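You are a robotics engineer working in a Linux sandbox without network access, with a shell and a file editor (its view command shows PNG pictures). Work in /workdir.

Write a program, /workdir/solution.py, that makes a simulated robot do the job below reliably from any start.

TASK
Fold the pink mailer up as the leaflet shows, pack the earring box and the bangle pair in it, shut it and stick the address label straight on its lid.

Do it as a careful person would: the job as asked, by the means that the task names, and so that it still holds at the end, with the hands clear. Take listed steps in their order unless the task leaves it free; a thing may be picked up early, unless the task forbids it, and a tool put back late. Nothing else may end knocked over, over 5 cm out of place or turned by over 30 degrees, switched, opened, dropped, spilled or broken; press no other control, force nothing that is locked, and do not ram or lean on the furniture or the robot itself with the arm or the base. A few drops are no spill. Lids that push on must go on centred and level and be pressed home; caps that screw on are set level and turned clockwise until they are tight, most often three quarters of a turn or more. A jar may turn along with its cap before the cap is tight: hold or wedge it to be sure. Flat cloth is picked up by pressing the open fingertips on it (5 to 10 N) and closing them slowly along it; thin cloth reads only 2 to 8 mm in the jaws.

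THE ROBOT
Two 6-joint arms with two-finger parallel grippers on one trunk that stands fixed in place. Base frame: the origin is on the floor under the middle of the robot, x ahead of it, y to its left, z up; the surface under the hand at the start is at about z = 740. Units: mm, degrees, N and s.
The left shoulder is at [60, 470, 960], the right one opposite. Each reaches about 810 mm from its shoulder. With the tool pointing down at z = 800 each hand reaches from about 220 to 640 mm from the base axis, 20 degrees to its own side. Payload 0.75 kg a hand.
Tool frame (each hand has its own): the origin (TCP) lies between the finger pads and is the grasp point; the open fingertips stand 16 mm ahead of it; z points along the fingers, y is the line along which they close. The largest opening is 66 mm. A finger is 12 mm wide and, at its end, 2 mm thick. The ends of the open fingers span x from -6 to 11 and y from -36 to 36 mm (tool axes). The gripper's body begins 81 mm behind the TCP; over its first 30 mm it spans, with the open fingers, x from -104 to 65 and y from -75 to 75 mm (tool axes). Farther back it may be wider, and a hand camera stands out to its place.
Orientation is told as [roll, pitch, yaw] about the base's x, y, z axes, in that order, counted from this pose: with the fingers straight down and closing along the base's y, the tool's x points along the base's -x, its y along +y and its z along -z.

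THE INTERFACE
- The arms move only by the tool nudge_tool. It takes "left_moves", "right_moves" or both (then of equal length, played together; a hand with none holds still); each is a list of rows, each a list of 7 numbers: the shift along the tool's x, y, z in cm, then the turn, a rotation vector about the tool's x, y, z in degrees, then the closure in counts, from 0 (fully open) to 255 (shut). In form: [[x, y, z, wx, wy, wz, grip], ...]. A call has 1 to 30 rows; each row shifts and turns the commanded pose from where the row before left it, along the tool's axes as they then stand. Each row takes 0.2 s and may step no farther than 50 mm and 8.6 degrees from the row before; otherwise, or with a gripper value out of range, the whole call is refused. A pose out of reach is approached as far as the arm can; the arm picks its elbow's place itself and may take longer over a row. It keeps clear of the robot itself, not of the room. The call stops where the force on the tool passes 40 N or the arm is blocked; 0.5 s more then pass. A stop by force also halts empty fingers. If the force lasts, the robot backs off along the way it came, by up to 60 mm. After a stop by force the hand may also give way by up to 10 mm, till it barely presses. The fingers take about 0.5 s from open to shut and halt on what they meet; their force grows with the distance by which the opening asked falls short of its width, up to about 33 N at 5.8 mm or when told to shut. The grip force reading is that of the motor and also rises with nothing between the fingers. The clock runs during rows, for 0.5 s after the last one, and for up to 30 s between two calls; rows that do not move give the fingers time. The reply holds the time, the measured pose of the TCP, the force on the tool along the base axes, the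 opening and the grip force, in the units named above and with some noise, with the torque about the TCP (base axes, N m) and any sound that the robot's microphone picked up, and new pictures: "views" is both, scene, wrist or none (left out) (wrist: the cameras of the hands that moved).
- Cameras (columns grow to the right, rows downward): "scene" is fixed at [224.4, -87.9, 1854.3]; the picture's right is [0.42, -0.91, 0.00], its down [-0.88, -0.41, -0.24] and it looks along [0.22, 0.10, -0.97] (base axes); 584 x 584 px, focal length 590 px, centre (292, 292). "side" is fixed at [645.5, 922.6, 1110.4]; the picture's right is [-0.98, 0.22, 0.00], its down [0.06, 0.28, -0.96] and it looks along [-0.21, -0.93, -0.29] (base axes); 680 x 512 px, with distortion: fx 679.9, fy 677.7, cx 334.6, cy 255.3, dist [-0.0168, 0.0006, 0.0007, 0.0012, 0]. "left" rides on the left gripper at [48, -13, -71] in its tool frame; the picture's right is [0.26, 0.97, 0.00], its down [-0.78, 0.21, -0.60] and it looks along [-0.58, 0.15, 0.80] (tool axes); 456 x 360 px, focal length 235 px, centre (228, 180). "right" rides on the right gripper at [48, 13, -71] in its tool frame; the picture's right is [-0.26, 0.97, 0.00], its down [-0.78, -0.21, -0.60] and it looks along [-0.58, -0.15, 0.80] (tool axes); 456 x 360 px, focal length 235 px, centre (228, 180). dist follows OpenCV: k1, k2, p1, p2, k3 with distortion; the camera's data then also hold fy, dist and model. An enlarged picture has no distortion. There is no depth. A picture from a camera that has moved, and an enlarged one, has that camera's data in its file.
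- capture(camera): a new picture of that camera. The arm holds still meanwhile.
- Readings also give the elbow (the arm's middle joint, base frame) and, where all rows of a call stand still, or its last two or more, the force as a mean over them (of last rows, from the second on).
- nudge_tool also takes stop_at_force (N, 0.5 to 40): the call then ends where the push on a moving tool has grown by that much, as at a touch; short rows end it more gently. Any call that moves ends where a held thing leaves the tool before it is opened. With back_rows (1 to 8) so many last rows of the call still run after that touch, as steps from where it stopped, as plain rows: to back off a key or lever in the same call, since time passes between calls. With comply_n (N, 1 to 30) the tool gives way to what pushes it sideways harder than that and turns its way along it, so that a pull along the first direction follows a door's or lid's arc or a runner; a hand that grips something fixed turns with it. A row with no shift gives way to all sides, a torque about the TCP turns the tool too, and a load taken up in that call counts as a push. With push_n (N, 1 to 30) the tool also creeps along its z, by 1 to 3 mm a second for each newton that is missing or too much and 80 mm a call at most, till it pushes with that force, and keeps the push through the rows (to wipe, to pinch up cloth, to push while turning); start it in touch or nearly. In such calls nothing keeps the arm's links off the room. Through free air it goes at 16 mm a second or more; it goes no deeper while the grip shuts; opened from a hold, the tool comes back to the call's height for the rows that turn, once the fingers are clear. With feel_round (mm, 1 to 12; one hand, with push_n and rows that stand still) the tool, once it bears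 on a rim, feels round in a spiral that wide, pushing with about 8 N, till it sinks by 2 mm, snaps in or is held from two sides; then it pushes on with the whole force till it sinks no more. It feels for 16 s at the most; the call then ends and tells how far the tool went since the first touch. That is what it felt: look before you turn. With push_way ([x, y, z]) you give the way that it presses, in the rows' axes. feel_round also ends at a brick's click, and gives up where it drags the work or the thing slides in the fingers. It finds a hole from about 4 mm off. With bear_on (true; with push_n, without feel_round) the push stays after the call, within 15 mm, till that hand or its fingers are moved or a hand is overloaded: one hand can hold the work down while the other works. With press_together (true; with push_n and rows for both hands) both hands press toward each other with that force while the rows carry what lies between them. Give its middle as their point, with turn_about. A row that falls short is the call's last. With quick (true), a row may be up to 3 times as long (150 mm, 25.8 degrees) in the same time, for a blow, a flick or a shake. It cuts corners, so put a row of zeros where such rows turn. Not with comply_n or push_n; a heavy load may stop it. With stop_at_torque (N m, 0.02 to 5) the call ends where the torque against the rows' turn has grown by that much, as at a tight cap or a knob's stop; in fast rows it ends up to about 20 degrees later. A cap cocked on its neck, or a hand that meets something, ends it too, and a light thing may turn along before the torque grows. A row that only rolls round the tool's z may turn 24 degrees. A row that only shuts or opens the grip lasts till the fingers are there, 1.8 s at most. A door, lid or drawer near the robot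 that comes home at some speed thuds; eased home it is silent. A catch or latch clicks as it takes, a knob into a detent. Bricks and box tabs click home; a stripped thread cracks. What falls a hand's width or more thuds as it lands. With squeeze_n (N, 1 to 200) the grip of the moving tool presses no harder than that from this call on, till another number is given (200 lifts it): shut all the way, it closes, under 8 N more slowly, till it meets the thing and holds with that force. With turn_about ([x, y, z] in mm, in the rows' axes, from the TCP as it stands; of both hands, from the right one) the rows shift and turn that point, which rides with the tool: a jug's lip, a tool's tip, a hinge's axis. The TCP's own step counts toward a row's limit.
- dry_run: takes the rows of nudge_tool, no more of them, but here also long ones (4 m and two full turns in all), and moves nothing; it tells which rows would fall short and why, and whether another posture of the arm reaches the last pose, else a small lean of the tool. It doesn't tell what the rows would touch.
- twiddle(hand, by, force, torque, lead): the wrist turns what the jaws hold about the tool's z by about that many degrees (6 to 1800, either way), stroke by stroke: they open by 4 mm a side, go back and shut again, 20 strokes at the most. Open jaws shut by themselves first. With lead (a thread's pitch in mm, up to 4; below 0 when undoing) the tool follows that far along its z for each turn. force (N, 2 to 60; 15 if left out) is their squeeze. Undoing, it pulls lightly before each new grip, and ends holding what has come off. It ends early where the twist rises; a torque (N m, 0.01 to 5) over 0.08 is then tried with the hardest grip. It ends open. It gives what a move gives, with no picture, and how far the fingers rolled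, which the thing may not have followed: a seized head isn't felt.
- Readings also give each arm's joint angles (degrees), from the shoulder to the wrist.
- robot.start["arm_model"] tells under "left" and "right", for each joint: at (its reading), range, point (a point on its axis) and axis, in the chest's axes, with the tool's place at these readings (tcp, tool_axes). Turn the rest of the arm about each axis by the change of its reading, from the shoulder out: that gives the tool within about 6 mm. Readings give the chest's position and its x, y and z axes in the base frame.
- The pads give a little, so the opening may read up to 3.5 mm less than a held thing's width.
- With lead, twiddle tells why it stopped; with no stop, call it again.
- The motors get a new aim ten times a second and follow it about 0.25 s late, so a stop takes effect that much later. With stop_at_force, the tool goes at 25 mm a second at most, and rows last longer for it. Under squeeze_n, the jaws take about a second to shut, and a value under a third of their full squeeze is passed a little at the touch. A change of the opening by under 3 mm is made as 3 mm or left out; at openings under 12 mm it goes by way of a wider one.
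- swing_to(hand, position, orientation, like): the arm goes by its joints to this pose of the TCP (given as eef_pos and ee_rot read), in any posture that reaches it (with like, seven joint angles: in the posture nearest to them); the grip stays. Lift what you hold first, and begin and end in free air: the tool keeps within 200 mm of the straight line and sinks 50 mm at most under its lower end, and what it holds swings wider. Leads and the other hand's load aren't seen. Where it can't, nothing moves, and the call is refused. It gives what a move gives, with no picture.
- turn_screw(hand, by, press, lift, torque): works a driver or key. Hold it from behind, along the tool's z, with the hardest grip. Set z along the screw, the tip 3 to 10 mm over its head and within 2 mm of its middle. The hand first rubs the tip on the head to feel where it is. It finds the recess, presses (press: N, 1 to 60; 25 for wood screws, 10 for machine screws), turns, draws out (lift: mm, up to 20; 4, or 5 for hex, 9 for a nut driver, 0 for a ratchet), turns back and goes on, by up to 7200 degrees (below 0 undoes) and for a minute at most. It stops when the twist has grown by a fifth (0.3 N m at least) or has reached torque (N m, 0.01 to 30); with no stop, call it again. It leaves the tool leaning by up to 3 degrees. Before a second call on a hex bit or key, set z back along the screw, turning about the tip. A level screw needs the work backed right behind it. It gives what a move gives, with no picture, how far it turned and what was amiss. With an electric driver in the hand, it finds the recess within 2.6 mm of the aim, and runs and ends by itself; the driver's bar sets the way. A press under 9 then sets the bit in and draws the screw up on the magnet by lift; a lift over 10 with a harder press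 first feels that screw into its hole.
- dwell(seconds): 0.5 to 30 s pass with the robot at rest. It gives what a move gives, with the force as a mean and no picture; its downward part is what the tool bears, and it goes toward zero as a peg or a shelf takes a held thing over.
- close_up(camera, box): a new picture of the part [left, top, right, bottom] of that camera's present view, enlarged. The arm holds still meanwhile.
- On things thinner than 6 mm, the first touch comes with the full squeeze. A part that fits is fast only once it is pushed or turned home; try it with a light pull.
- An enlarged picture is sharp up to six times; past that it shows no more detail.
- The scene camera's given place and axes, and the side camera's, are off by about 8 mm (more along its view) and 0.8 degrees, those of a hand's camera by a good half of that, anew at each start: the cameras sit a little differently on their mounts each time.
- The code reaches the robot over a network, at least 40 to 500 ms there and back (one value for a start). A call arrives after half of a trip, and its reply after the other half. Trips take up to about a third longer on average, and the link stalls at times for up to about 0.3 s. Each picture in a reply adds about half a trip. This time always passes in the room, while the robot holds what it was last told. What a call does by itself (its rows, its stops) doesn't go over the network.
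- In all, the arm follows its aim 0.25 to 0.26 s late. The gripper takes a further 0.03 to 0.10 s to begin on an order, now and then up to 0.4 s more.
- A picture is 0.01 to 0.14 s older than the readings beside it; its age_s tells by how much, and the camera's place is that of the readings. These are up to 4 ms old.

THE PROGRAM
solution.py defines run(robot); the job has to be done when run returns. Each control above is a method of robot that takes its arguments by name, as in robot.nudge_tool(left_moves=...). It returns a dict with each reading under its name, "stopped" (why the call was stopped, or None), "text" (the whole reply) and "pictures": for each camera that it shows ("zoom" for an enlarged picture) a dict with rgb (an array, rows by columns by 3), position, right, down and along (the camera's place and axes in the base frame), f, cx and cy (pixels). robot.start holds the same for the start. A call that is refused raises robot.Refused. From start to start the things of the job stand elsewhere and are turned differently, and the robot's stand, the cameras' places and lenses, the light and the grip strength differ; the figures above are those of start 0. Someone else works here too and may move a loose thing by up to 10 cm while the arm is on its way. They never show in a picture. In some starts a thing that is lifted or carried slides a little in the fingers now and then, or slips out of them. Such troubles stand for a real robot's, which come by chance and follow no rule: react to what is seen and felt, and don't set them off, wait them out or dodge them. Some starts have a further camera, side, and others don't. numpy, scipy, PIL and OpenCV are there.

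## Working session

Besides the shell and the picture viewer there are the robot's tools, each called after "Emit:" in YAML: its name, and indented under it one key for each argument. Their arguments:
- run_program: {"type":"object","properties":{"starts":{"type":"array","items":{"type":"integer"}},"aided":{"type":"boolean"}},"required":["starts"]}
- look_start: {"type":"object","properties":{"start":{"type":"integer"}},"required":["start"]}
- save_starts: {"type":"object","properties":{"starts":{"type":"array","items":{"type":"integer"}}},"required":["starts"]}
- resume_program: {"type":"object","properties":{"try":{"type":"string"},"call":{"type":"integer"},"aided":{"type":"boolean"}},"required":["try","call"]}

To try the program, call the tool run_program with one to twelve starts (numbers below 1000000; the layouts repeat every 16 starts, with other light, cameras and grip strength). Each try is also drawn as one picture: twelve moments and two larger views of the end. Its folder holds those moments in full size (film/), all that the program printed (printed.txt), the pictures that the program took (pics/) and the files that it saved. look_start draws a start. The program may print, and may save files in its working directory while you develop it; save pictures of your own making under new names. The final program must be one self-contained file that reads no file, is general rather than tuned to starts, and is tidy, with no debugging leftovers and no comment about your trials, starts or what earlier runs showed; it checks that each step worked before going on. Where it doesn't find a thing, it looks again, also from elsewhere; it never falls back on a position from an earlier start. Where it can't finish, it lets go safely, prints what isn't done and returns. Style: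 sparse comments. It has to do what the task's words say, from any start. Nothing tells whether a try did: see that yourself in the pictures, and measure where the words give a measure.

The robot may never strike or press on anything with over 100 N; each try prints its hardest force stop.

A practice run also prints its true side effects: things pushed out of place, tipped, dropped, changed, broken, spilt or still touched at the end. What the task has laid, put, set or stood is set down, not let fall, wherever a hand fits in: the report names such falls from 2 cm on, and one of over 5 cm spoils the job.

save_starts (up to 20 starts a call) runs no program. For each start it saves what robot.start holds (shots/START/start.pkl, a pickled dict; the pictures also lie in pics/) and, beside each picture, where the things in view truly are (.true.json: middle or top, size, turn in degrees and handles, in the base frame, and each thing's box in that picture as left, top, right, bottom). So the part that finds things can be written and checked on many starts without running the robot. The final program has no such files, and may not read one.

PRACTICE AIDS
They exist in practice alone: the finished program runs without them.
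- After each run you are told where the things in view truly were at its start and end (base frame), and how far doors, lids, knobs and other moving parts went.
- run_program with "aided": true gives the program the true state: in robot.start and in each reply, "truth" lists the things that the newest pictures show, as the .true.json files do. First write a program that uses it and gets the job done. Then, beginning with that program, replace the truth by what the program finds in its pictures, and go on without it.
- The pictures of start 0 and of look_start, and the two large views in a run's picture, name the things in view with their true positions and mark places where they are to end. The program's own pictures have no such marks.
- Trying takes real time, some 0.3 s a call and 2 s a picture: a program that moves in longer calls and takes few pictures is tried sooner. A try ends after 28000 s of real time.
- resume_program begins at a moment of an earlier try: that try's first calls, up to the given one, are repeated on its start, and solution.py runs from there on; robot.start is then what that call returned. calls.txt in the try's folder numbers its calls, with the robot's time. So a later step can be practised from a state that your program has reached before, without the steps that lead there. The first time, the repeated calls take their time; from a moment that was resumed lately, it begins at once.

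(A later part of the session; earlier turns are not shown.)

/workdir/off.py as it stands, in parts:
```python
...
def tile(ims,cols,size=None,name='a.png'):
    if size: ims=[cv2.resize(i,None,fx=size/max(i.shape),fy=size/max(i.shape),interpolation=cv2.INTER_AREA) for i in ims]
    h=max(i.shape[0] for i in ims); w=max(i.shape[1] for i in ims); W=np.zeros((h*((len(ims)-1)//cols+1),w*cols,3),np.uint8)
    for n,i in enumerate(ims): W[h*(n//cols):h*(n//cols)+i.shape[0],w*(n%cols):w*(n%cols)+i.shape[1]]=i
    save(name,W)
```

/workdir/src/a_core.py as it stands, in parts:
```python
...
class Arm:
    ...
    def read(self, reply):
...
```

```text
truly, parts that move: pink mailer left inner wall turns from 90 (shut) to 0 (open) degrees: -0 at the start, -0 to 109 on the way, 97.9 at the end; pink mailer left wall top turns from 90 (shut) to 0 (open) degrees: -0 at the start, -0.4 to 98.1 on the way, 81.4 at the end; pink mailer left outer wall turns from 90 (shut) to 0 (open) degrees: -0 at the start, -0.1 to 89.9 on the way, 89.6 at the end; pink mailer left back ear turns from 90 (shut) to 0 (open) degrees: 0 at the start, -40.3 to 153.3 on the way, 89.5 at the end; pink mailer left front ear turns from 90 (shut) to 0 (open) degrees: -0 at the start, -44 to 157.1 on the way, 89.5 at the end; pink mailer right back ear turns from 90 (shut) to 0 (open) degrees: 0 at the start, -29.1 to 160.3 on the way, 89.5 at the end; pink mailer back wall turns from 90 (shut) to 0 (open) degrees: -0 at the start, -0.1 to 146.6 on the way, 91.1 at the end; pink mailer left lid wing turns from 90 (shut) to 0 (open) degrees: 0 at the start, -11.3 to 168.8 on the way, 92.5 at the end
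The mailer is folded, packed, shut and labelled.

start 343: the program ran to its end; ended at 1040 s after 461 calls; force stops 0; side effects: none; picture: runs/073_start343/film.png
truly, at the start (base frame, mm): pink mailer middle [266.0, -50.0, 741.0], turned -118.0 degrees; earring box middle [412.0, 357.0, 760.0], turned -4.0 degrees; pink mailer inside top [269.0, -52.0, 743.0], turned -118.0 degrees; bangle pair middle [395.0, 253.0, 761.0], turned -10.0 degrees; address label middle [379.0, -374.0, 815.0], turned -70.0 degrees; pink mailer back wall middle [339.0, -90.0, 741.0], turned to -0.0 degrees (shut 90.0, open 0.0); pink mailer lid middle [410.0, -128.0, 741.0], turned to -0.0 degrees (shut 90.0, open 0.0); pink mailer right back ear middle [288.0, -179.0, 741.0], turned to 0.0 degrees (shut 90.0, open 0.0); pink mailer left inner wall middle [353.0, 112.0, 741.0], turned to -0.0 degrees (shut 90.0, open 0.0); pink mailer left back ear middle [386.0, 1.0, 741.0], turned to 0.0 degrees (shut 90.0, open 0.0); pink mailer left wall top middle [337.0, 82.0, 741.0], turned to -0.0 degrees (shut 90.0, open 0.0); pink mailer right lid wing middle [365.0, -212.0, 741.0], turned to 0.0 degrees (shut 90.0, open 0.0); pink mailer left lid wing middle [455.0, -45.0, 741.0], turned to 0.0 degrees (shut 90.0, open 0.0); pink mailer left outer wall middle [320.0, 51.0, 741.0], turned to -0.0 degrees (shut 90.0, open 0.0); pink mailer left front ear middle [243.0, 79.0, 741.0], turned to -0.0 degrees (shut 90.0, open 0.0); pink mailer right outer wall middle [211.0, -151.0, 741.0], turned to -0.0 degrees (shut 90.0, open 0.0)
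truly, at the end (base frame, mm): pink mailer middle [357.0, 80.0, 741.0], turned -91.0 degrees; earring box middle [371.0, 44.0, 752.0], turned 4.0 degrees; pink mailer inside top [361.0, 80.0, 743.0], turned -91.0 degrees; bangle pair middle [362.0, 115.0, 753.0], turned -1.0 degrees; address label middle [356.0, 55.0, 804.0], turned -91.0 degrees; order board middle [406.0, 302.0, 745.0], turned -10.0 degrees; pink mailer left wall top middle [358.0, 160.0, 805.0], turned to 82.5 degrees (shut 90.0, open 0.0); pink mailer left front ear middle [329.0, 161.0, 772.0], turned to 89.4 degrees (shut 90.0, open 0.0); pink mailer left outer wall middle [358.0, 164.0, 773.0], turned to 89.6 degrees (shut 90.0, open 0.0); pink mailer left inner wall middle [358.0, 157.0, 775.0], turned to 96.8 degrees (shut 90.0, open 0.0); pink mailer left lid wing middle [360.0, 151.0, 779.0], turned to 92.4 degrees (shut 90.0, open 0.0); pink mailer left back ear middle [386.0, 160.0, 771.0], turned to 89.5 degrees (shut 90.0, open 0.0); pink mailer right wall top middle [357.0, 0.0, 805.0], turned to 82.2 degrees (shut 90.0, open 0.0); pink mailer lid middle [358.0, 80.0, 802.0], turned to 91.5 degrees (shut 90.0, open 0.0); pink mailer front wall middle [306.0, 81.0, 773.0], turned to 89.3 degrees (shut 90.0, open 0.0); pink mailer tuck flap middle [309.0, 81.0, 772.0], turned to 88.1 degrees (shut 90.0, open 0.0)
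truly, parts that move: pink mailer back wall turns from 90 (shut) to 0 (open) degrees: -0 at the start, -0 to 146.7 on the way, 91.1 at the end; pink mailer lid turns from 90 (shut) to 0 (open) degrees: -0 at the start, -2.2 to 91.5 on the way, 91.5 at the end; pink mailer right back ear turns from 90 (shut) to 0 (open) degrees: 0 at the start, -28.8 to 159.2 on the way, 89.5 at the end; pink mailer left inner wall turns from 90 (shut) to 0 (open) degrees: -0 at the start, -0.1 to 108.5 on the way, 96.8 at the end; pink mailer left back ear turns from 90 (shut) to 0 (open) degrees: 0 at the start, -40.4 to 159.2 on the way, 89.5 at the end; pink mailer left wall top turns from 90 (shut) to 0 (open) degrees: -0 at the start, -0.3 to 98.4 on the way, 82.5 at the end; pink mailer right lid wing turns from 90 (shut) to 0 (open) degrees: 0 at the start, 0 to 171.1 on the way, 91.8 at the end; pink mailer left lid wing turns from 90 (shut) to 0 (open) degrees: 0 at the start, -12.3 to 165.1 on the way, 92.4 at the end
The mailer is folded, packed, shut and labelled.

start 4004: the program ran to its end; ended at 1083 s after 469 calls; force stops 0; side effects: none; picture: runs/073_start4004/film.png
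truly, at the start (base frame, mm): pink mailer middle [250.0, -43.0, 741.0], turned -66.0 degrees; earring box middle [342.0, 339.0, 760.0], turned 7.0 degrees; pink mailer inside top [254.0, -41.0, 743.0], turned -66.0 degrees; bangle pair middle [344.0, 234.0, 761.0], turned 1.0 degrees; address label middle [310.0, -379.0, 815.0], turned -73.0 degrees; pink mailer right inner wall middle [326.0, -211.0, 741.0], turned to -0.0 degrees (shut 90.0, open 0.0); pink mailer right wall top middle [312.0, -180.0, 741.0], turned to -0.0 degrees (shut 90.0, open 0.0); pink mailer right back ear middle [367.0, -103.0, 741.0], turned to 0.0 degrees (shut 90.0, open 0.0); pink mailer right outer wall middle [297.0, -148.0, 741.0], turned to -0.0 degrees (shut 90.0, open 0.0); label feeder middle [356.0, -365.0, 777.0], turned -73.0 degrees; pink mailer right lid wing middle [439.0, -63.0, 741.0], turned to 0.0 degrees (shut 90.0, open 0.0); pink mailer right front ear middle [218.0, -170.0, 741.0], turned to -0.0 degrees (shut 90.0, open 0.0); pink mailer back wall middle [326.0, -9.0, 741.0], turned to -0.0 degrees (shut 90.0, open 0.0); pink mailer left back ear middle [283.0, 84.0, 741.0], turned to 0.0 degrees (shut 90.0, open 0.0); pink mailer lid middle [400.0, 24.0, 741.0], turned to -0.0 degrees (shut 90.0, open 0.0); pink mailer left outer wall middle [203.0, 62.0, 741.0], turned to -0.0 degrees (shut 90.0, open 0.0)
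truly, at the end (base frame, mm): pink mailer middle [357.0, 64.0, 741.0], turned -90.0 degrees; earring box middle [366.0, 29.0, 752.0], turned -88.0 degrees; pink mailer inside top [361.0, 64.0, 743.0], turned -90.0 degrees; bangle pair middle [365.0, 97.0, 753.0], turned -26.0 degrees; address label middle [357.0, 46.0, 804.0], turned -89.0 degrees; order board middle [343.0, 284.0, 745.0], turned 1.0 degrees; pink mailer left wall top middle [357.0, 144.0, 805.0], turned to 82.3 degrees (shut 90.0, open 0.0); pink mailer left front ear middle [328.0, 144.0, 772.0], turned to 89.5 degrees (shut 90.0, open 0.0); pink mailer left outer wall middle [357.0, 148.0, 773.0], turned to 89.6 degrees (shut 90.0, open 0.0); pink mailer left inner wall middle [357.0, 141.0, 775.0], turned to 96.9 degrees (shut 90.0, open 0.0); pink mailer left lid wing middle [359.0, 135.0, 779.0], turned to 91.9 degrees (shut 90.0, open 0.0); pink mailer left back ear middle [385.0, 144.0, 771.0], turned to 89.5 degrees (shut 90.0, open 0.0); pink mailer lid middle [358.0, 64.0, 802.0], turned to 91.5 degrees (shut 90.0, open 0.0); pink mailer front wall middle [305.0, 64.0, 773.0], turned to 89.3 degrees (shut 90.0, open 0.0); pink mailer tuck flap middle [308.0, 64.0, 772.0], turned to 88.1 degrees (shut 90.0, open 0.0); pink mailer right wall top middle [357.0, -16.0, 805.0], turned to 87.8 degrees (shut 90.0, open 0.0)
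truly, parts that move: pink mailer right inner wall turns from 90 (shut) to 0 (open) degrees: -0 at the start, -0 to 109.5 on the way, 91.5 at the end; pink mailer right wall top turns from 90 (shut) to 0 (open) degrees: -0 at the start, -0.5 to 99.6 on the way, 87.8 at the end; pink mailer right back ear turns from 90 (shut) to 0 (open) degrees: 0 at the start, -30.5 to 156.9 on the way, 89.5 at the end; pink mailer right outer wall turns from 90 (shut) to 0 (open) degrees: -0 at the start, -9.9 to 90.4 on the way, 89.6 at the end; pink mailer right lid wing turns from 90 (shut) to 0 (open) degrees: 0 at the start, 0 to 171.6 on the way, 92.6 at the end; pink mailer right front ear turns from 90 (shut) to 0 (open) degrees: -0 at the start, -36.7 to 163.7 on the way, 89.5 at the end; pink mailer back wall turns from 90 (shut) to 0 (open) degrees: -0 at the start, -0.4 to 146.9 on the way, 91.1 at the end; pink mailer left back ear turns from 90 (shut) to 0 (open) degrees: 0 at the start, -38.6 to 163.6 on the way, 89.5 at the end
The mailer is folded, packed, shut and labelled.

start 4005: the program ran to its end; ended at 1201 s after 475 calls; force stops 0; side effects: none; picture: runs/073_start4005/film.png
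truly, at the start (base frame, mm): pink mailer middle [293.0, -3.0, 741.0], turned -112.0 degrees; earring box middle [311.0, 377.0, 760.0], turned 159.0 degrees; pink mailer inside top [297.0, -5.0, 743.0], turned -112.0 degrees; bangle pair middle [359.0, 471.0, 761.0], turned 153.0 degrees; address label middle [336.0, -275.0, 815.0], turned -105.0 degrees; pink mailer right outer wall middle [249.0, -110.0, 741.0], turned to -0.0 degrees (shut 90.0, open 0.0); pink mailer front wall middle [217.0, 28.0, 741.0], turned to 0.0 degrees (shut 90.0, open 0.0); pink mailer back wall middle [370.0, -35.0, 741.0], turned to -0.0 degrees (shut 90.0, open 0.0); pink mailer right front ear middle [179.0, -67.0, 741.0], turned to -0.0 degrees (shut 90.0, open 0.0); pink mailer right back ear middle [330.0, -129.0, 741.0], turned to 0.0 degrees (shut 90.0, open 0.0); pink mailer right wall top middle [236.0, -142.0, 741.0], turned to -0.0 degrees (shut 90.0, open 0.0); pink mailer left outer wall middle [337.0, 103.0, 741.0], turned to -0.0 degrees (shut 90.0, open 0.0); pink mailer left front ear middle [256.0, 122.0, 741.0], turned to -0.0 degrees (shut 90.0, open 0.0); pink mailer right inner wall middle [223.0, -173.0, 741.0], turned to -0.0 degrees (shut 90.0, open 0.0); pink mailer left back ear middle [407.0, 61.0, 741.0], turned to 0.0 degrees (shut 90.0, open 0.0); pink mailer lid middle [445.0, -66.0, 741.0], turned to -0.0 degrees (shut 90.0, open 0.0)
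truly, at the end (base frame, mm): pink mailer middle [367.0, 145.0, 741.0], turned -92.0 degrees; earring box middle [375.0, 106.0, 752.0], turned 94.0 degrees; pink mailer inside top [371.0, 145.0, 743.0], turned -92.0 degrees; bangle pair middle [374.0, 175.0, 753.0], turned 121.0 degrees; address label middle [367.0, 121.0, 804.0], turned -91.0 degrees; order board middle [336.0, 426.0, 745.0], turned 153.0 degrees; pink mailer left wall top middle [370.0, 225.0, 805.0], turned to 82.3 degrees (shut 90.0, open 0.0); pink mailer left outer wall middle [370.0, 228.0, 773.0], turned to 89.6 degrees (shut 90.0, open 0.0); pink mailer left front ear middle [340.0, 226.0, 772.0], turned to 89.5 degrees (shut 90.0, open 0.0); pink mailer left inner wall middle [369.0, 221.0, 775.0], turned to 96.9 degrees (shut 90.0, open 0.0); pink mailer left back ear middle [398.0, 224.0, 771.0], turned to 89.5 degrees (shut 90.0, open 0.0); pink mailer left lid wing middle [371.0, 215.0, 779.0], turned to 93.0 degrees (shut 90.0, open 0.0); pink mailer right wall top middle [364.0, 64.0, 805.0], turned to 81.5 degrees (shut 90.0, open 0.0); pink mailer lid middle [367.0, 145.0, 802.0], turned to 91.5 degrees (shut 90.0, open 0.0); pink mailer right lid wing middle [366.0, 74.0, 779.0], turned to 93.0 degrees (shut 90.0, open 0.0); pink mailer right outer wall middle [364.0, 61.0, 773.0], turned to 89.6 degrees (shut 90.0, open 0.0)
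truly, parts that move: pink mailer right outer wall turns from 90 (shut) to 0 (open) degrees: -0 at the start, -4.5 to 90.5 on the way, 89.6 at the end; pink mailer front wall turns from 90 (shut) to 0 (open) degrees: 0 at the start, 0 to 147.8 on the way, 89.3 at the end; pink mailer back wall turns from 90 (shut) to 0 (open) degrees: -0 at the start, -0 to 146.7 on the way, 91.1 at the end; pink mailer right front ear turns from 90 (shut) to 0 (open) degrees: -0 at the start, -35 to 159.6 on the way, 89.5 at the end; pink mailer right back ear turns from 90 (shut) to 0 (open) degrees: 0 at the start, -29.8 to 158.7 on the way, 89.5 at the end; pink mailer right wall top turns from 90 (shut) to 0 (open) degrees: -0 at the start, -0.4 to 99.7 on the way, 81.5 at the end; pink mailer left outer wall turns from 90 (shut) to 0 (open) degrees: -0 at the start, -0.1 to 90 on the way, 89.6 at the end; pink mailer left front ear turns from 90 (shut) to 0 (open) degrees: -0 at the start, -43.1 to 157.8 on the way, 89.5 at the end
The mailer is folded, packed, shut and labelled.

start 4006: the program ran to its end; ended at 1050 s after 457 calls; force stops 0; side effects: none; picture: runs/073_start4006/film.png
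truly, at the start (base frame, mm): pink mailer middle [260.0, -39.0, 741.0], turned -106.0 degrees; earring box middle [307.0, 321.0, 760.0], turned 67.0 degrees; pink mailer inside top [264.0, -40.0, 743.0], turned -106.0 degrees; bangle pair middle [399.0, 270.0, 761.0], turned 61.0 degrees; address label middle [345.0, -370.0, 815.0], turned -74.0 degrees; pink mailer right lid wing middle [392.0, -174.0, 741.0], turned to 0.0 degrees (shut 90.0, open 0.0); pink mailer lid middle [418.0, -83.0, 741.0], turned to -0.0 degrees (shut 90.0, open 0.0); pink mailer right back ear middle [311.0, -159.0, 741.0], turned to 0.0 degrees (shut 90.0, open 0.0); pink mailer back wall middle [340.0, -61.0, 741.0], turned to -0.0 degrees (shut 90.0, open 0.0); pink mailer tuck flap middle [493.0, -104.0, 741.0], turned to -0.0 degrees (shut 90.0, open 0.0); pink mailer left lid wing middle [444.0, 9.0, 741.0], turned to 0.0 degrees (shut 90.0, open 0.0); pink mailer right outer wall middle [229.0, -149.0, 741.0], turned to -0.0 degrees (shut 90.0, open 0.0); pink mailer left inner wall middle [309.0, 138.0, 741.0], turned to -0.0 degrees (shut 90.0, open 0.0); pink mailer left wall top middle [300.0, 106.0, 741.0], turned to -0.0 degrees (shut 90.0, open 0.0); pink mailer left back ear middle [366.0, 38.0, 741.0], turned to 0.0 degrees (shut 90.0, open 0.0); pink mailer right wall top middle [219.0, -183.0, 741.0], turned to -0.0 degrees (shut 90.0, open 0.0)
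truly, at the end (base frame, mm): pink mailer middle [356.0, 77.0, 741.0], turned -90.0 degrees; earring box middle [364.0, 39.0, 752.0], turned 3.0 degrees; pink mailer inside top [360.0, 77.0, 743.0], turned -90.0 degrees; bangle pair middle [363.0, 109.0, 753.0], turned 76.0 degrees; address label middle [356.0, 54.0, 804.0], turned -92.0 degrees; order board middle [355.0, 295.0, 745.0], turned 61.0 degrees; pink mailer left wall top middle [356.0, 157.0, 805.0], turned to 81.7 degrees (shut 90.0, open 0.0); pink mailer left outer wall middle [356.0, 161.0, 773.0], turned to 89.6 degrees (shut 90.0, open 0.0); pink mailer left front ear middle [327.0, 157.0, 772.0], turned to 89.5 degrees (shut 90.0, open 0.0); pink mailer left inner wall middle [356.0, 153.0, 775.0], turned to 97.5 degrees (shut 90.0, open 0.0); pink mailer left back ear middle [384.0, 157.0, 771.0], turned to 89.5 degrees (shut 90.0, open 0.0); pink mailer left lid wing middle [358.0, 148.0, 779.0], turned to 92.3 degrees (shut 90.0, open 0.0); pink mailer lid middle [356.0, 77.0, 802.0], turned to 91.5 degrees (shut 90.0, open 0.0); pink mailer right wall top middle [355.0, -3.0, 805.0], turned to 83.1 degrees (shut 90.0, open 0.0); pink mailer front wall middle [304.0, 77.0, 773.0], turned to 89.3 degrees (shut 90.0, open 0.0); pink mailer tuck flap middle [307.0, 77.0, 772.0], turned to 88.1 degrees (shut 90.0, open 0.0)
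truly, parts that move: pink mailer right lid wing turns from 90 (shut) to 0 (open) degrees: 0 at the start, 0 to 170.2 on the way, 91.6 at the end; pink mailer lid turns from 90 (shut) to 0 (open) degrees: -0 at the start, -0.3 to 91.5 on the way, 91.5 at the end; pink mailer right back ear turns from 90 (shut) to 0 (open) degrees: 0 at the start, -22.3 to 157.5 on the way, 89.5 at the end; pink mailer back wall turns from 90 (shut) to 0 (open) degrees: -0 at the start, -0 to 145.9 on the way, 91.1 at the end; pink mailer tuck flap turns from 90 (shut) to 0 (open) degrees: -0 at the start, -0 to 121.4 on the way, 88.1 at the end; pink mailer left lid wing turns from 90 (shut) to 0 (open) degrees: 0 at the start, -11.7 to 171.5 on the way, 92.3 at the end; pink mailer right outer wall turns from 90 (shut) to 0 (open) degrees: -0 at the start, -4.8 to 89.9 on the way, 89.6 at the end; pink mailer left inner wall turns from 90 (shut) to 0 (open) degrees: -0 at the start, -0 to 108.5 on the way, 97.5 at the end
The mailer is folded, packed, shut and labelled.

start 4007: the program ran to its end; ended at 1075 s after 460 calls; force stops 0; side effects: none; picture: runs/073_start4007/film.png
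truly, at the start (base frame, mm): pink mailer middle [265.0, -50.0, 741.0], turned -118.0 degrees; earring box middle [413.0, 357.0, 760.0], turned -4.0 degrees; pink mailer inside top [269.0, -52.0, 743.0], turned -118.0 degrees; bangle pair middle [395.0, 253.0, 761.0], turned -10.0 degrees; address label middle [379.0, -374.0, 815.0], turned -70.0 degrees; pink mailer back wall middle [339.0, -90.0, 741.0], turned to -0.0 degrees (shut 90.0, open 0.0); pink mailer lid middle [410.0, -128.0, 741.0], turned to -0.0 degrees (shut 90.0, open 0.0); pink mailer right back ear middle [288.0, -179.0, 741.0], turned to 0.0 degrees (shut 90.0, open 0.0); pink mailer left back ear middle [386.0, 1.0, 741.0], turned to 0.0 degrees (shut 90.0, open 0.0); pink mailer right lid wing middle [365.0, -212.0, 741.0], turned to 0.0 degrees (shut 90.0, open 0.0); pink mailer left lid wing middle [455.0, -45.0, 741.0], turned to 0.0 degrees (shut 90.0, open 0.0); pink mailer right outer wall middle [211.0, -151.0, 741.0], turned to -0.0 degrees (shut 90.0, open 0.0); pink mailer left outer wall middle [320.0, 51.0, 741.0], turned to -0.0 degrees (shut 90.0, open 0.0); pink mailer left inner wall middle [353.0, 112.0, 741.0], turned to -0.0 degrees (shut 90.0, open 0.0); pink mailer tuck flap middle [478.0, -165.0, 741.0], turned to -0.0 degrees (shut 90.0, open 0.0); pink mailer right wall top middle [194.0, -182.0, 741.0], turned to -0.0 degrees (shut 90.0, open 0.0)
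truly, at the end (base frame, mm): pink mailer middle [360.0, 76.0, 741.0], turned -89.0 degrees; earring box middle [372.0, 39.0, 752.0], turned 4.0 degrees; pink mailer inside top [364.0, 76.0, 743.0], turned -89.0 degrees; bangle pair middle [368.0, 108.0, 753.0], turned 3.0 degrees; address label middle [358.0, 52.0, 804.0], turned -91.0 degrees; order board middle [404.0, 302.0, 745.0], turned -10.0 degrees; pink mailer left wall top middle [359.0, 157.0, 805.0], turned to 84.3 degrees (shut 90.0, open 0.0); pink mailer left front ear middle [330.0, 156.0, 772.0], turned to 89.4 degrees (shut 90.0, open 0.0); pink mailer left outer wall middle [359.0, 160.0, 773.0], turned to 89.6 degrees (shut 90.0, open 0.0); pink mailer left inner wall middle [359.0, 153.0, 775.0], turned to 95.0 degrees (shut 90.0, open 0.0); pink mailer left lid wing middle [361.0, 147.0, 779.0], turned to 92.4 degrees (shut 90.0, open 0.0); pink mailer left back ear middle [388.0, 157.0, 771.0], turned to 89.5 degrees (shut 90.0, open 0.0); pink mailer right wall top middle [361.0, -4.0, 805.0], turned to 82.2 degrees (shut 90.0, open 0.0); pink mailer lid middle [360.0, 76.0, 802.0], turned to 91.5 degrees (shut 90.0, open 0.0); pink mailer front wall middle [308.0, 76.0, 773.0], turned to 89.3 degrees (shut 90.0, open 0.0); pink mailer tuck flap middle [311.0, 76.0, 772.0], turned to 88.1 degrees (shut 90.0, open 0.0)
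truly, parts that move: pink mailer back wall turns from 90 (shut) to 0 (open) degrees: -0 at the start, -0 to 146.7 on the way, 91.1 at the end; pink mailer lid turns from 90 (shut) to 0 (open) degrees: -0 at the start, -0.5 to 91.5 on the way, 91.5 at the end; pink mailer right back ear turns from 90 (shut) to 0 (open) degrees: 0 at the start, -30 to 159.1 on the way, 89.5 at the end; pink mailer left back ear turns from 90 (shut) to 0 (open) degrees: 0 at the start, -40.2 to 156.4 on the way, 89.5 at the end; pink mailer right lid wing turns from 90 (shut) to 0 (open) degrees: 0 at the start, -0.8 to 172 on the way, 93.2 at the end; pink mailer left lid wing turns from 90 (shut) to 0 (open) degrees: 0 at the start, -10.5 to 171.6 on the way, 92.4 at the end; pink mailer right outer wall turns from 90 (shut) to 0 (open) degrees: -0 at the start, -4.4 to 90.4 on the way, 89.6 at the end; pink mailer left outer wall turns from 90 (shut) to 0 (open) degrees: -0 at the start, -0.1 to 90.3 on the way, 89.6 at the end
The mailer is folded, packed, shut and labelled.

start 51215: the program ran to its end; ended at 1146 s after 495 calls; force stops 0; side effects: none; picture: runs/073_start51215/film.png
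truly, at the start (base frame, mm): pink mailer middle [382.0, -136.0, 741.0], turned -109.0 degrees; earring box middle [479.0, 177.0, 760.0], turned -115.0 degrees; pink mailer inside top [386.0, -137.0, 743.0], turned -109.0 degrees; bangle pair middle [388.0, 230.0, 761.0], turned -121.0 degrees; address label middle [429.0, -462.0, 815.0], turned -115.0 degrees; pink mailer right outer wall middle [345.0, -245.0, 741.0], turned to -0.0 degrees (shut 90.0, open 0.0); pink mailer right wall top middle [334.0, -278.0, 741.0], turned to -0.0 degrees (shut 90.0, open 0.0); pink mailer right back ear middle [427.0, -259.0, 741.0], turned to 0.0 degrees (shut 90.0, open 0.0); pink mailer right inner wall middle [323.0, -310.0, 741.0], turned to -0.0 degrees (shut 90.0, open 0.0); pink mailer right front ear middle [272.0, -207.0, 741.0], turned to -0.0 degrees (shut 90.0, open 0.0); pink mailer back wall middle [461.0, -162.0, 741.0], turned to -0.0 degrees (shut 90.0, open 0.0); pink mailer front wall middle [304.0, -109.0, 741.0], turned to 0.0 degrees (shut 90.0, open 0.0); pink mailer right lid wing middle [507.0, -278.0, 741.0], turned to 0.0 degrees (shut 90.0, open 0.0); pink mailer lid middle [538.0, -188.0, 741.0], turned to -0.0 degrees (shut 90.0, open 0.0); pink mailer left outer wall middle [419.0, -27.0, 741.0], turned to -0.0 degrees (shut 90.0, open 0.0); pink mailer left back ear middle [492.0, -64.0, 741.0], turned to 0.0 degrees (shut 90.0, open 0.0)
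truly, at the end (base frame, mm): pink mailer middle [376.0, 16.0, 741.0], turned -87.0 degrees; earring box middle [384.0, -21.0, 752.0], turned -82.0 degrees; pink mailer inside top [380.0, 16.0, 743.0], turned -87.0 degrees; bangle pair middle [382.0, 48.0, 753.0], turned -120.0 degrees; address label middle [383.0, -8.0, 804.0], turned -89.0 degrees; order board middle [431.0, 205.0, 745.0], turned -121.0 degrees; pink mailer left wall top middle [372.0, 96.0, 805.0], turned to 84.3 degrees (shut 90.0, open 0.0); pink mailer left front ear middle [343.0, 94.0, 772.0], turned to 89.4 degrees (shut 90.0, open 0.0); pink mailer left outer wall middle [372.0, 99.0, 773.0], turned to 89.6 degrees (shut 90.0, open 0.0); pink mailer left inner wall middle [372.0, 92.0, 775.0], turned to 95.0 degrees (shut 90.0, open 0.0); pink mailer left lid wing middle [374.0, 87.0, 779.0], turned to 93.0 degrees (shut 90.0, open 0.0); pink mailer left back ear middle [400.0, 97.0, 771.0], turned to 89.5 degrees (shut 90.0, open 0.0); pink mailer right wall top middle [380.0, -64.0, 805.0], turned to 87.5 degrees (shut 90.0, open 0.0)
truly, parts that move: pink mailer right outer wall turns from 90 (shut) to 0 (open) degrees: -0 at the start, -9.2 to 90.4 on the way, 89.6 at the end; pink mailer right wall top turns from 90 (shut) to 0 (open) degrees: -0 at the start, -0.3 to 99.8 on the way, 87.5 at the end; pink mailer right back ear turns from 90 (shut) to 0 (open) degrees: 0 at the start, -30.1 to 159.3 on the way, 89.5 at the end; pink mailer right inner wall turns from 90 (shut) to 0 (open) degrees: -0 at the start, -0 to 109.4 on the way, 91.9 at the end; pink mailer right front ear turns from 90 (shut) to 0 (open) degrees: -0 at the start, -35.4 to 158.6 on the way, 89.4 at the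 end; pink mailer back wall turns from 90 (shut) to 0 (open) degrees: -0 at the start, -0.1 to 146.7 on the way, 91.1 at the end; pink mailer front wall turns from 90 (shut) to 0 (open) degrees: 0 at the start, -0.2 to 148 on the way, 89.3 at the end; pink mailer right lid wing turns from 90 (shut) to 0 (open) degrees: 0 at the start, 0 to 169.5 on the way, 91.1 at the end
The mailer is folded, packed, shut and labelled.

start 70009: the program ran to its end; ended at 1067 s after 459 calls; force stops 0; side effects: none; picture: runs/073_start70009/film.png
truly, at the start (base frame, mm): pink mailer middle [270.0, 81.0, 741.0], turned -93.0 degrees; earring box middle [455.0, 411.0, 760.0], turned -32.0 degrees; pink mailer inside top [274.0, 81.0, 743.0], turned -93.0 degrees; bangle pair middle [390.0, 328.0, 761.0], turned -38.0 degrees; address label middle [372.0, -315.0, 815.0], turned -104.0 degrees; order board middle [421.0, 367.0, 745.0], turned -38.0 degrees; pink mailer right outer wall middle [263.0, -34.0, 741.0], turned to -0.0 degrees (shut 90.0, open 0.0); pink mailer right back ear middle [345.0, -26.0, 741.0], turned to 0.0 degrees (shut 90.0, open 0.0); pink mailer right wall top middle [261.0, -69.0, 741.0], turned to -0.0 degrees (shut 90.0, open 0.0); pink mailer back wall middle [353.0, 76.0, 741.0], turned to -0.0 degrees (shut 90.0, open 0.0); pink mailer right front ear middle [182.0, -17.0, 741.0], turned to -0.0 degrees (shut 90.0, open 0.0); pink mailer right inner wall middle [259.0, -103.0, 741.0], turned to -0.0 degrees (shut 90.0, open 0.0); pink mailer front wall middle [187.0, 86.0, 741.0], turned to 0.0 degrees (shut 90.0, open 0.0); pink mailer right lid wing middle [428.0, -24.0, 741.0], turned to 0.0 degrees (shut 90.0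, open 0.0); pink mailer left inner wall middle [280.0, 264.0, 741.0], turned to -0.0 degrees (shut 90.0, open 0.0); pink mailer lid middle [434.0, 71.0, 741.0], turned to -0.0 degrees (shut 90.0, open 0.0)
truly, at the end (base frame, mm): pink mailer middle [355.0, 105.0, 741.0], turned -90.0 degrees; earring box middle [364.0, 70.0, 752.0], turned -87.0 degrees; pink mailer inside top [359.0, 105.0, 743.0], turned -90.0 degrees; bangle pair middle [360.0, 141.0, 753.0], turned -53.0 degrees; address label middle [359.0, 79.0, 804.0], turned -89.0 degrees; order board middle [421.0, 367.0, 745.0], turned -38.0 degrees; pink mailer left wall top middle [354.0, 185.0, 805.0], turned to 85.1 degrees (shut 90.0, open 0.0); pink mailer left outer wall middle [354.0, 189.0, 773.0], turned to 89.6 degrees (shut 90.0, open 0.0); pink mailer left front ear middle [325.0, 185.0, 772.0], turned to 89.4 degrees (shut 90.0, open 0.0); pink mailer left inner wall middle [354.0, 182.0, 774.0], turned to 94.2 degrees (shut 90.0, open 0.0); pink mailer left lid wing middle [356.0, 176.0, 779.0], turned to 92.0 degrees (shut 90.0, open 0.0); pink mailer left back ear middle [382.0, 185.0, 771.0], turned to 89.5 degrees (shut 90.0, open 0.0); pink mailer lid middle [355.0, 105.0, 802.0], turned to 91.5 degrees (shut 90.0, open 0.0); pink mailer front wall middle [303.0, 105.0, 773.0], turned to 89.3 degrees (shut 90.0, open 0.0); pink mailer tuck flap middle [306.0, 105.0, 772.0], turned to 88.1 degrees (shut 90.0, open 0.0); pink mailer right wall top middle [355.0, 25.0, 805.0], turned to 84.9 degrees (shut 90.0, open 0.0)
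truly, parts that move: pink mailer right outer wall turns from 90 (shut) to 0 (open) degrees: -0 at the start, -13.4 to 90.1 on the way, 89.6 at the end; pink mailer right back ear turns from 90 (shut) to 0 (open) degrees: 0 at the start, -27.8 to 149.6 on the way, 89.5 at the end; pink mailer right wall top turns from 90 (shut) to 0 (open) degrees: -0 at the start, -0.4 to 98.8 on the way, 84.9 at the end; pink mailer back wall turns from 90 (shut) to 0 (open) degrees: -0 at the start, -0.1 to 146.7 on the way, 91.1 at the end; pink mailer right front ear turns from 90 (shut) to 0 (open) degrees: -0 at the start, -39.1 to 164.1 on the way, 89.7 at the end; pink mailer right inner wall turns from 90 (shut) to 0 (open) degrees: -0 at the start, -0 to 100.4 on the way, 94.4 at the end; pink mailer front wall turns from 90 (shut) to 0 (open) degrees: 0 at the start, 0 to 148.9 on the way, 89.3 at the end; pink mailer right lid wing turns from 90 (shut) to 0 (open) degrees: 0 at the start, 0 to 168.4 on the way, 93.6 at the end
The mailer is folded, packed, shut and labelled.

start 123456: the program ran to its end; ended at 1106 s after 455 calls; force stops 0; side effects: none; picture: runs/073_start123456/film.png
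truly, at the start (base frame, mm): pink mailer middle [354.0, 76.0, 741.0], turned -108.0 degrees; earring box middle [540.0, 393.0, 760.0], turned 6.0 degrees; pink mailer inside top [357.0, 74.0, 743.0], turned -108.0 degrees; bangle pair middle [540.0, 288.0, 761.0], turned 0.0 degrees; address label middle [378.0, -346.0, 815.0], turned -68.0 degrees; pink mailer left outer wall middle [389.0, 185.0, 741.0], turned to -0.0 degrees (shut 90.0, open 0.0); pink mailer left wall top middle [400.0, 218.0, 741.0], turned to -0.0 degrees (shut 90.0, open 0.0); pink mailer left front ear middle [308.0, 198.0, 741.0], turned to -0.0 degrees (shut 90.0, open 0.0); pink mailer left inner wall middle [411.0, 250.0, 741.0], turned to -0.0 degrees (shut 90.0, open 0.0); pink mailer left back ear middle [463.0, 148.0, 741.0], turned to 0.0 degrees (shut 90.0, open 0.0); pink mailer front wall middle [275.0, 101.0, 741.0], turned to 0.0 degrees (shut 90.0, open 0.0); pink mailer right wall top middle [307.0, -67.0, 741.0], turned to -0.0 degrees (shut 90.0, open 0.0); pink mailer right inner wall middle [296.0, -99.0, 741.0], turned to -0.0 degrees (shut 90.0, open 0.0); pink mailer right outer wall middle [318.0, -34.0, 741.0], turned to -0.0 degrees (shut 90.0, open 0.0); pink mailer back wall middle [433.0, 50.0, 741.0], turned to -0.0 degrees (shut 90.0, open 0.0); pink mailer right front ear middle [244.0, 4.0, 741.0], turned to -0.0 degrees (shut 90.0, open 0.0)
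truly, at the end (base frame, mm): pink mailer middle [367.0, 106.0, 741.0], turned -89.0 degrees; earring box middle [383.0, 67.0, 752.0], turned -87.0 degrees; pink mailer inside top [371.0, 106.0, 743.0], turned -89.0 degrees; bangle pair middle [374.0, 138.0, 753.0], turned -56.0 degrees; address label middle [368.0, 84.0, 804.0], turned -92.0 degrees; order board middle [540.0, 339.0, 745.0], turned -1.0 degrees; pink mailer left wall top middle [366.0, 186.0, 805.0], turned to 83.1 degrees (shut 90.0, open 0.0); pink mailer left front ear middle [337.0, 186.0, 772.0], turned to 89.5 degrees (shut 90.0, open 0.0); pink mailer left outer wall middle [366.0, 189.0, 773.0], turned to 89.6 degrees (shut 90.0, open 0.0); pink mailer left inner wall middle [366.0, 182.0, 775.0], turned to 96.2 degrees (shut 90.0, open 0.0); pink mailer left lid wing middle [368.0, 177.0, 779.0], turned to 92.3 degrees (shut 90.0, open 0.0); pink mailer left back ear middle [394.0, 186.0, 771.0], turned to 89.5 degrees (shut 90.0, open 0.0); pink mailer lid middle [367.0, 106.0, 802.0], turned to 91.5 degrees (shut 90.0, open 0.0); pink mailer front wall middle [315.0, 105.0, 773.0], turned to 89.3 degrees (shut 90.0, open 0.0); pink mailer tuck flap middle [318.0, 105.0, 772.0], turned to 88.1 degrees (shut 90.0, open 0.0); pink mailer right wall top middle [368.0, 26.0, 805.0], turned to 85.2 degrees (shut 90.0, open 0.0)
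truly, parts that move: pink mailer left outer wall turns from 90 (shut) to 0 (open) degrees: -0 at the start, -0.1 to 89.9 on the way, 89.6 at the end; pink mailer left wall top turns from 90 (shut) to 0 (open) degrees: -0 at the start, -0.5 to 98.3 on the way, 83.1 at the end; pink mailer left front ear turns from 90 (shut) to 0 (open) degrees: -0 at the start, -42.8 to 157.7 on the way, 89.5 at the end; pink mailer left inner wall turns from 90 (shut) to 0 (open) degrees: -0 at the start, -0 to 106.9 on the way, 96.2 at the end; pink mailer left back ear turns from 90 (shut) to 0 (open) degrees: 0 at the start, -39.1 to 159.1 on the way, 89.5 at the end; pink mailer front wall turns from 90 (shut) to 0 (open) degrees: 0 at the start, 0 to 147.4 on the way, 89.3 at the end; pink mailer right wall top turns from 90 (shut) to 0 (open) degrees: -0 at the start, -0.5 to 99.1 on the way, 85.2 at the end; pink mailer right inner wall turns from 90 (shut) to 0 (open) degrees: -0 at the start, -0 to 99.6 on the way, 94.1 at the end
The mailer is folded, packed, shut and labelled.

start 999999: the program ran to its end; ended at 1191 s after 476 calls; force stops 0; side effects: none; picture: runs/073_start999999/film.png
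truly, at the start (base frame, mm): pink mailer middle [382.0, -136.0, 741.0], turned -109.0 degrees; earring box middle [479.0, 177.0, 760.0], turned -115.0 degrees; pink mailer inside top [386.0, -137.0, 743.0], turned -109.0 degrees; bangle pair middle [388.0, 230.0, 761.0], turned -121.0 degrees; address label middle [429.0, -462.0, 815.0], turned -115.0 degrees; pink mailer right back ear middle [427.0, -259.0, 741.0], turned to 0.0 degrees (shut 90.0, open 0.0); pink mailer right outer wall middle [345.0, -245.0, 741.0], turned to -0.0 degrees (shut 90.0, open 0.0); pink mailer right lid wing middle [507.0, -278.0, 741.0], turned to 0.0 degrees (shut 90.0, open 0.0); pink mailer back wall middle [461.0, -162.0, 741.0], turned to -0.0 degrees (shut 90.0, open 0.0); pink mailer right wall top middle [334.0, -278.0, 741.0], turned to -0.0 degrees (shut 90.0, open 0.0); pink mailer right inner wall middle [323.0, -310.0, 741.0], turned to -0.0 degrees (shut 90.0, open 0.0); pink mailer lid middle [538.0, -188.0, 741.0], turned to -0.0 degrees (shut 90.0, open 0.0); pink mailer right front ear middle [272.0, -207.0, 741.0], turned to -0.0 degrees (shut 90.0, open 0.0); pink mailer front wall middle [304.0, -109.0, 741.0], turned to 0.0 degrees (shut 90.0, open 0.0); pink mailer tuck flap middle [611.0, -213.0, 741.0], turned to -0.0 degrees (shut 90.0, open 0.0); pink mailer left back ear middle [492.0, -64.0, 741.0], turned to 0.0 degrees (shut 90.0, open 0.0)
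truly, at the end (base frame, mm): pink mailer middle [372.0, 22.0, 741.0], turned -89.0 degrees; earring box middle [383.0, -16.0, 752.0], turned -85.0 degrees; pink mailer inside top [376.0, 22.0, 743.0], turned -89.0 degrees; bangle pair middle [380.0, 53.0, 753.0], turned -122.0 degrees; address label middle [375.0, -1.0, 804.0], turned -90.0 degrees; order board middle [431.0, 204.0, 745.0], turned -121.0 degrees; pink mailer left wall top middle [370.0, 102.0, 805.0], turned to 84.5 degrees (shut 90.0, open 0.0); pink mailer left front ear middle [341.0, 101.0, 772.0], turned to 89.4 degrees (shut 90.0, open 0.0); pink mailer left outer wall middle [370.0, 105.0, 773.0], turned to 89.6 degrees (shut 90.0, open 0.0); pink mailer left inner wall middle [370.0, 98.0, 775.0], turned to 94.8 degrees (shut 90.0, open 0.0); pink mailer left lid wing middle [372.0, 92.0, 779.0], turned to 94.1 degrees (shut 90.0, open 0.0); pink mailer left back ear middle [398.0, 102.0, 771.0], turned to 89.5 degrees (shut 90.0, open 0.0); pink mailer right wall top middle [374.0, -59.0, 805.0], turned to 82.7 degrees (shut 90.0, open 0.0); pink mailer lid middle [372.0, 22.0, 802.0], turned to 91.5 degrees (shut 90.0, open 0.0)
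truly, parts that move: pink mailer right back ear turns from 90 (shut) to 0 (open) degrees: 0 at the start, -28.4 to 158.5 on the way, 89.5 at the end; pink mailer right outer wall turns from 90 (shut) to 0 (open) degrees: -0 at the start, -13.3 to 90.4 on the way, 89.6 at the end; pink mailer right lid wing turns from 90 (shut) to 0 (open) degrees: 0 at the start, -1.2 to 172 on the way, 94.1 at the end; pink mailer back wall turns from 90 (shut) to 0 (open) degrees: -0 at the start, -0.4 to 146.5 on the way, 91.1 at the end; pink mailer right wall top turns from 90 (shut) to 0 (open) degrees: -0 at the start, -0.4 to 98.1 on the way, 82.7 at the end; pink mailer right inner wall turns from 90 (shut) to 0 (open) degrees: -0 at the start, -0 to 109.6 on the way, 96.6 at the end; pink mailer lid turns from 90 (shut) to 0 (open) degrees: -0 at the start, -2.3 to 91.5 on the way, 91.5 at the end; pink mailer right front ear turns from 90 (shut) to 0 (open) degrees: -0 at the start, -35.8 to 159.2 on the way, 89.5 at the end
The mailer is folded, packed, shut and labelled.
```

```bash
cd /workdir && cmp solution.py old/solution_072.py && cmp solution.py runs/073_start999999/solution.py && cmp solution.py runs/072_start328/solution.py && echo "solution.py is the tested version" && cat runs/07[23]_start*/printed.txt | sort | uniq -c && python3 - <<'E'
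from off import *
ims=[]
for s in (340,341,342,343,4004,4005,4006,4007,51215,70009,123456,999999):
    fs=sorted(glob.glob(f'runs/073_start{s}/pics/*.png'))
    im=np.array(Image.open(fs[-1]).convert('RGB')).copy()
    cv2.putText(im,str(s),(8,36),0,1.2,(255,255,0),3); ims.append(im)
tile(ims,4,320,'end073.png')
E
```

```text
solution.py is the tested version
     24 The mailer is folded, packed, shut and labelled.
```

View /workdir/end073.png

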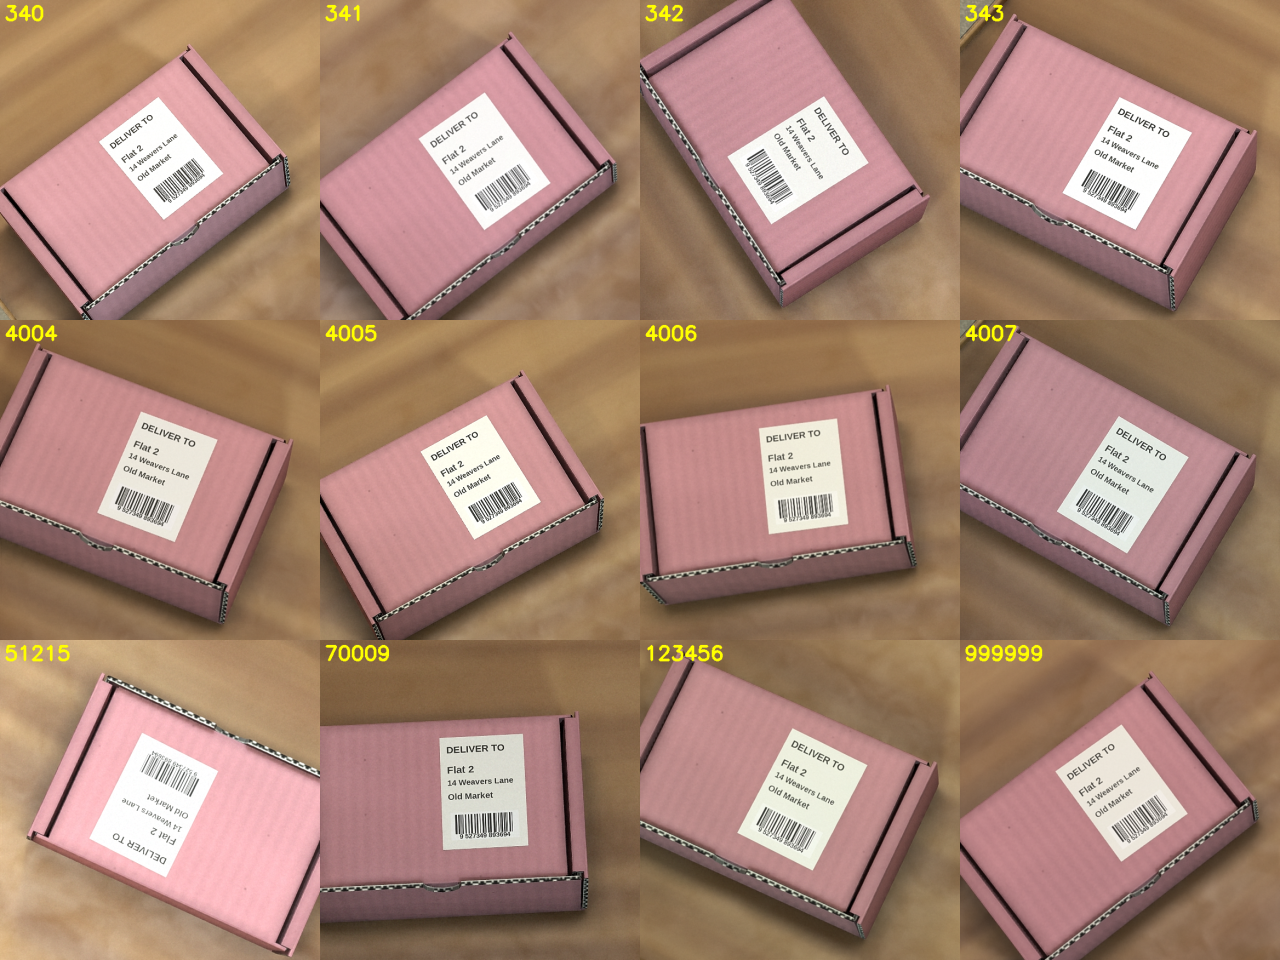

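```bash
cd /workdir && head -4 runs/073_start340/calls.txt | cut -c1-200; echo; grep -h -i -E "stop|left the tool|thud|refus" runs/07[23]_start*/calls.txt | cut -c1-160 | head -5; echo; python3 - <<'E'
import glob,re
for d in sorted(glob.glob('runs/07[23]_start*')):
    L=open(d+'/calls.txt').read().splitlines()
    sw=[i+1 for i,l in enumerate(L) if 'swing_to' in l]
    print(d[5:],len(L),'dwell',sum('dwell' in l for l in L),'swing',sw)
E
```

```text
1 2.1 s swing_to
2 4.2 s swing_to
3 4.4 s capture
4 10.3 s nudge_tool


072_start328 465 dwell 7 swing [1, 2, 88, 107, 159, 174, 196, 221, 240, 270, 271, 282, 370, 397]
072_start329 463 dwell 7 swing [1, 2, 80, 97, 150, 165, 193, 194, 215, 234, 258, 265, 266, 360, 388, 405]
072_start330 455 dwell 7 swing [1, 2, 83, 102, 147, 171, 197, 198, 225, 234, 256, 358, 388, 405]
072_start331 490 dwell 7 swing [1, 2, 89, 104, 112, 129, 183, 198, 219, 226, 227, 248, 267, 299, 300, 309, 368, 389, 417, 434]
072_start332 451 dwell 7 swing [1, 2, 79, 98, 152, 167, 194, 195, 222, 231, 259, 260, 352, 383]
072_start333 474 dwell 7 swing [1, 2, 81, 99, 152, 167, 190, 197, 198, 221, 240, 269, 270, 273, 274, 283, 367, 398]
072_start334 461 dwell 7 swing [1, 2, 78, 98, 152, 167, 191, 215, 234, 272, 273, 282, 342, 362, 384, 389, 410]
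072_start335 493 dwell 7 swing [1, 2, 94, 111, 155, 180, 212, 213, 216, 217, 244, 253, 276, 283, 284, 341, 425, 442]
072_start336 465 dwell 7 swing [1, 2, 88, 105, 159, 174, 203, 204, 225, 244, 272, 273, 366, 396]
072_start337 443 dwell 7 swing [1, 2, 78, 96, 147, 162, 186, 210, 229, 257, 258, 267, 329, 349, 377, 394]
072_start338 496 dwell 7 swing [1, 2, 87, 104, 156, 171, 184, 188, 230, 231, 251, 270, 296, 297, 393, 422]
072_start339 474 dwell 7 swing [1, 2, 90, 107, 162, 177, 199, 225, 248, 276, 277, 286, 375, 405]
073_start123456 455 dwell 7 swing [1, 2, 79, 98, 149, 164, 193, 194, 215, 234, 262, 263, 354, 384]
073_start340 476 dwell 7 swing [1, 2, 88, 106, 149, 180, 204, 205, 208, 209, 238, 247, 270, 379, 407, 424]
073_start341 458 dwell 7 swing [1, 2, 80, 98, 154, 169, 190, 218, 237, 269, 270, 279, 338, 357, 384, 401, 405]
073_start342 468 dwell 7 swing [1, 2, 79, 98, 150, 165, 186, 193, 194, 224, 233, 258, 259, 281, 360, 389]
073_start343 461 dwell 7 swing [1, 2, 81, 98, 142, 167, 194, 195, 223, 232, 259, 260, 364, 391]
073_start4004 469 dwell 7 swing [1, 2, 79, 98, 141, 166, 193, 194, 197, 198, 227, 236, 259, 371, 400, 417]
073_start4005 475 dwell 7 swing [1, 2, 89, 108, 163, 178, 201, 229, 248, 280, 281, 290, 352, 372, 402, 419, 423]
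073_start4006 457 dwell 7 swing [1, 2, 78, 95, 146, 161, 182, 189, 190, 212, 231, 257, 258, 281, 360, 388]
073_start4007 460 dwell 7 swing [1, 2, 80, 97, 142, 167, 195, 196, 225, 234, 260, 261, 363, 393]
073_start51215 495 dwell 7 swing [1, 2, 94, 112, 157, 182, 213, 214, 244, 255, 279, 336, 423, 440]
073_start70009 459 dwell 7 swing [1, 2, 80, 98, 150, 165, 192, 193, 214, 233, 256, 263, 264, 357, 385, 402, 406]
073_start999999 475 dwell 7 swing [1, 2, 84, 101, 143, 168, 199, 200, 203, 204, 231, 241, 261, 320, 403, 420]
```

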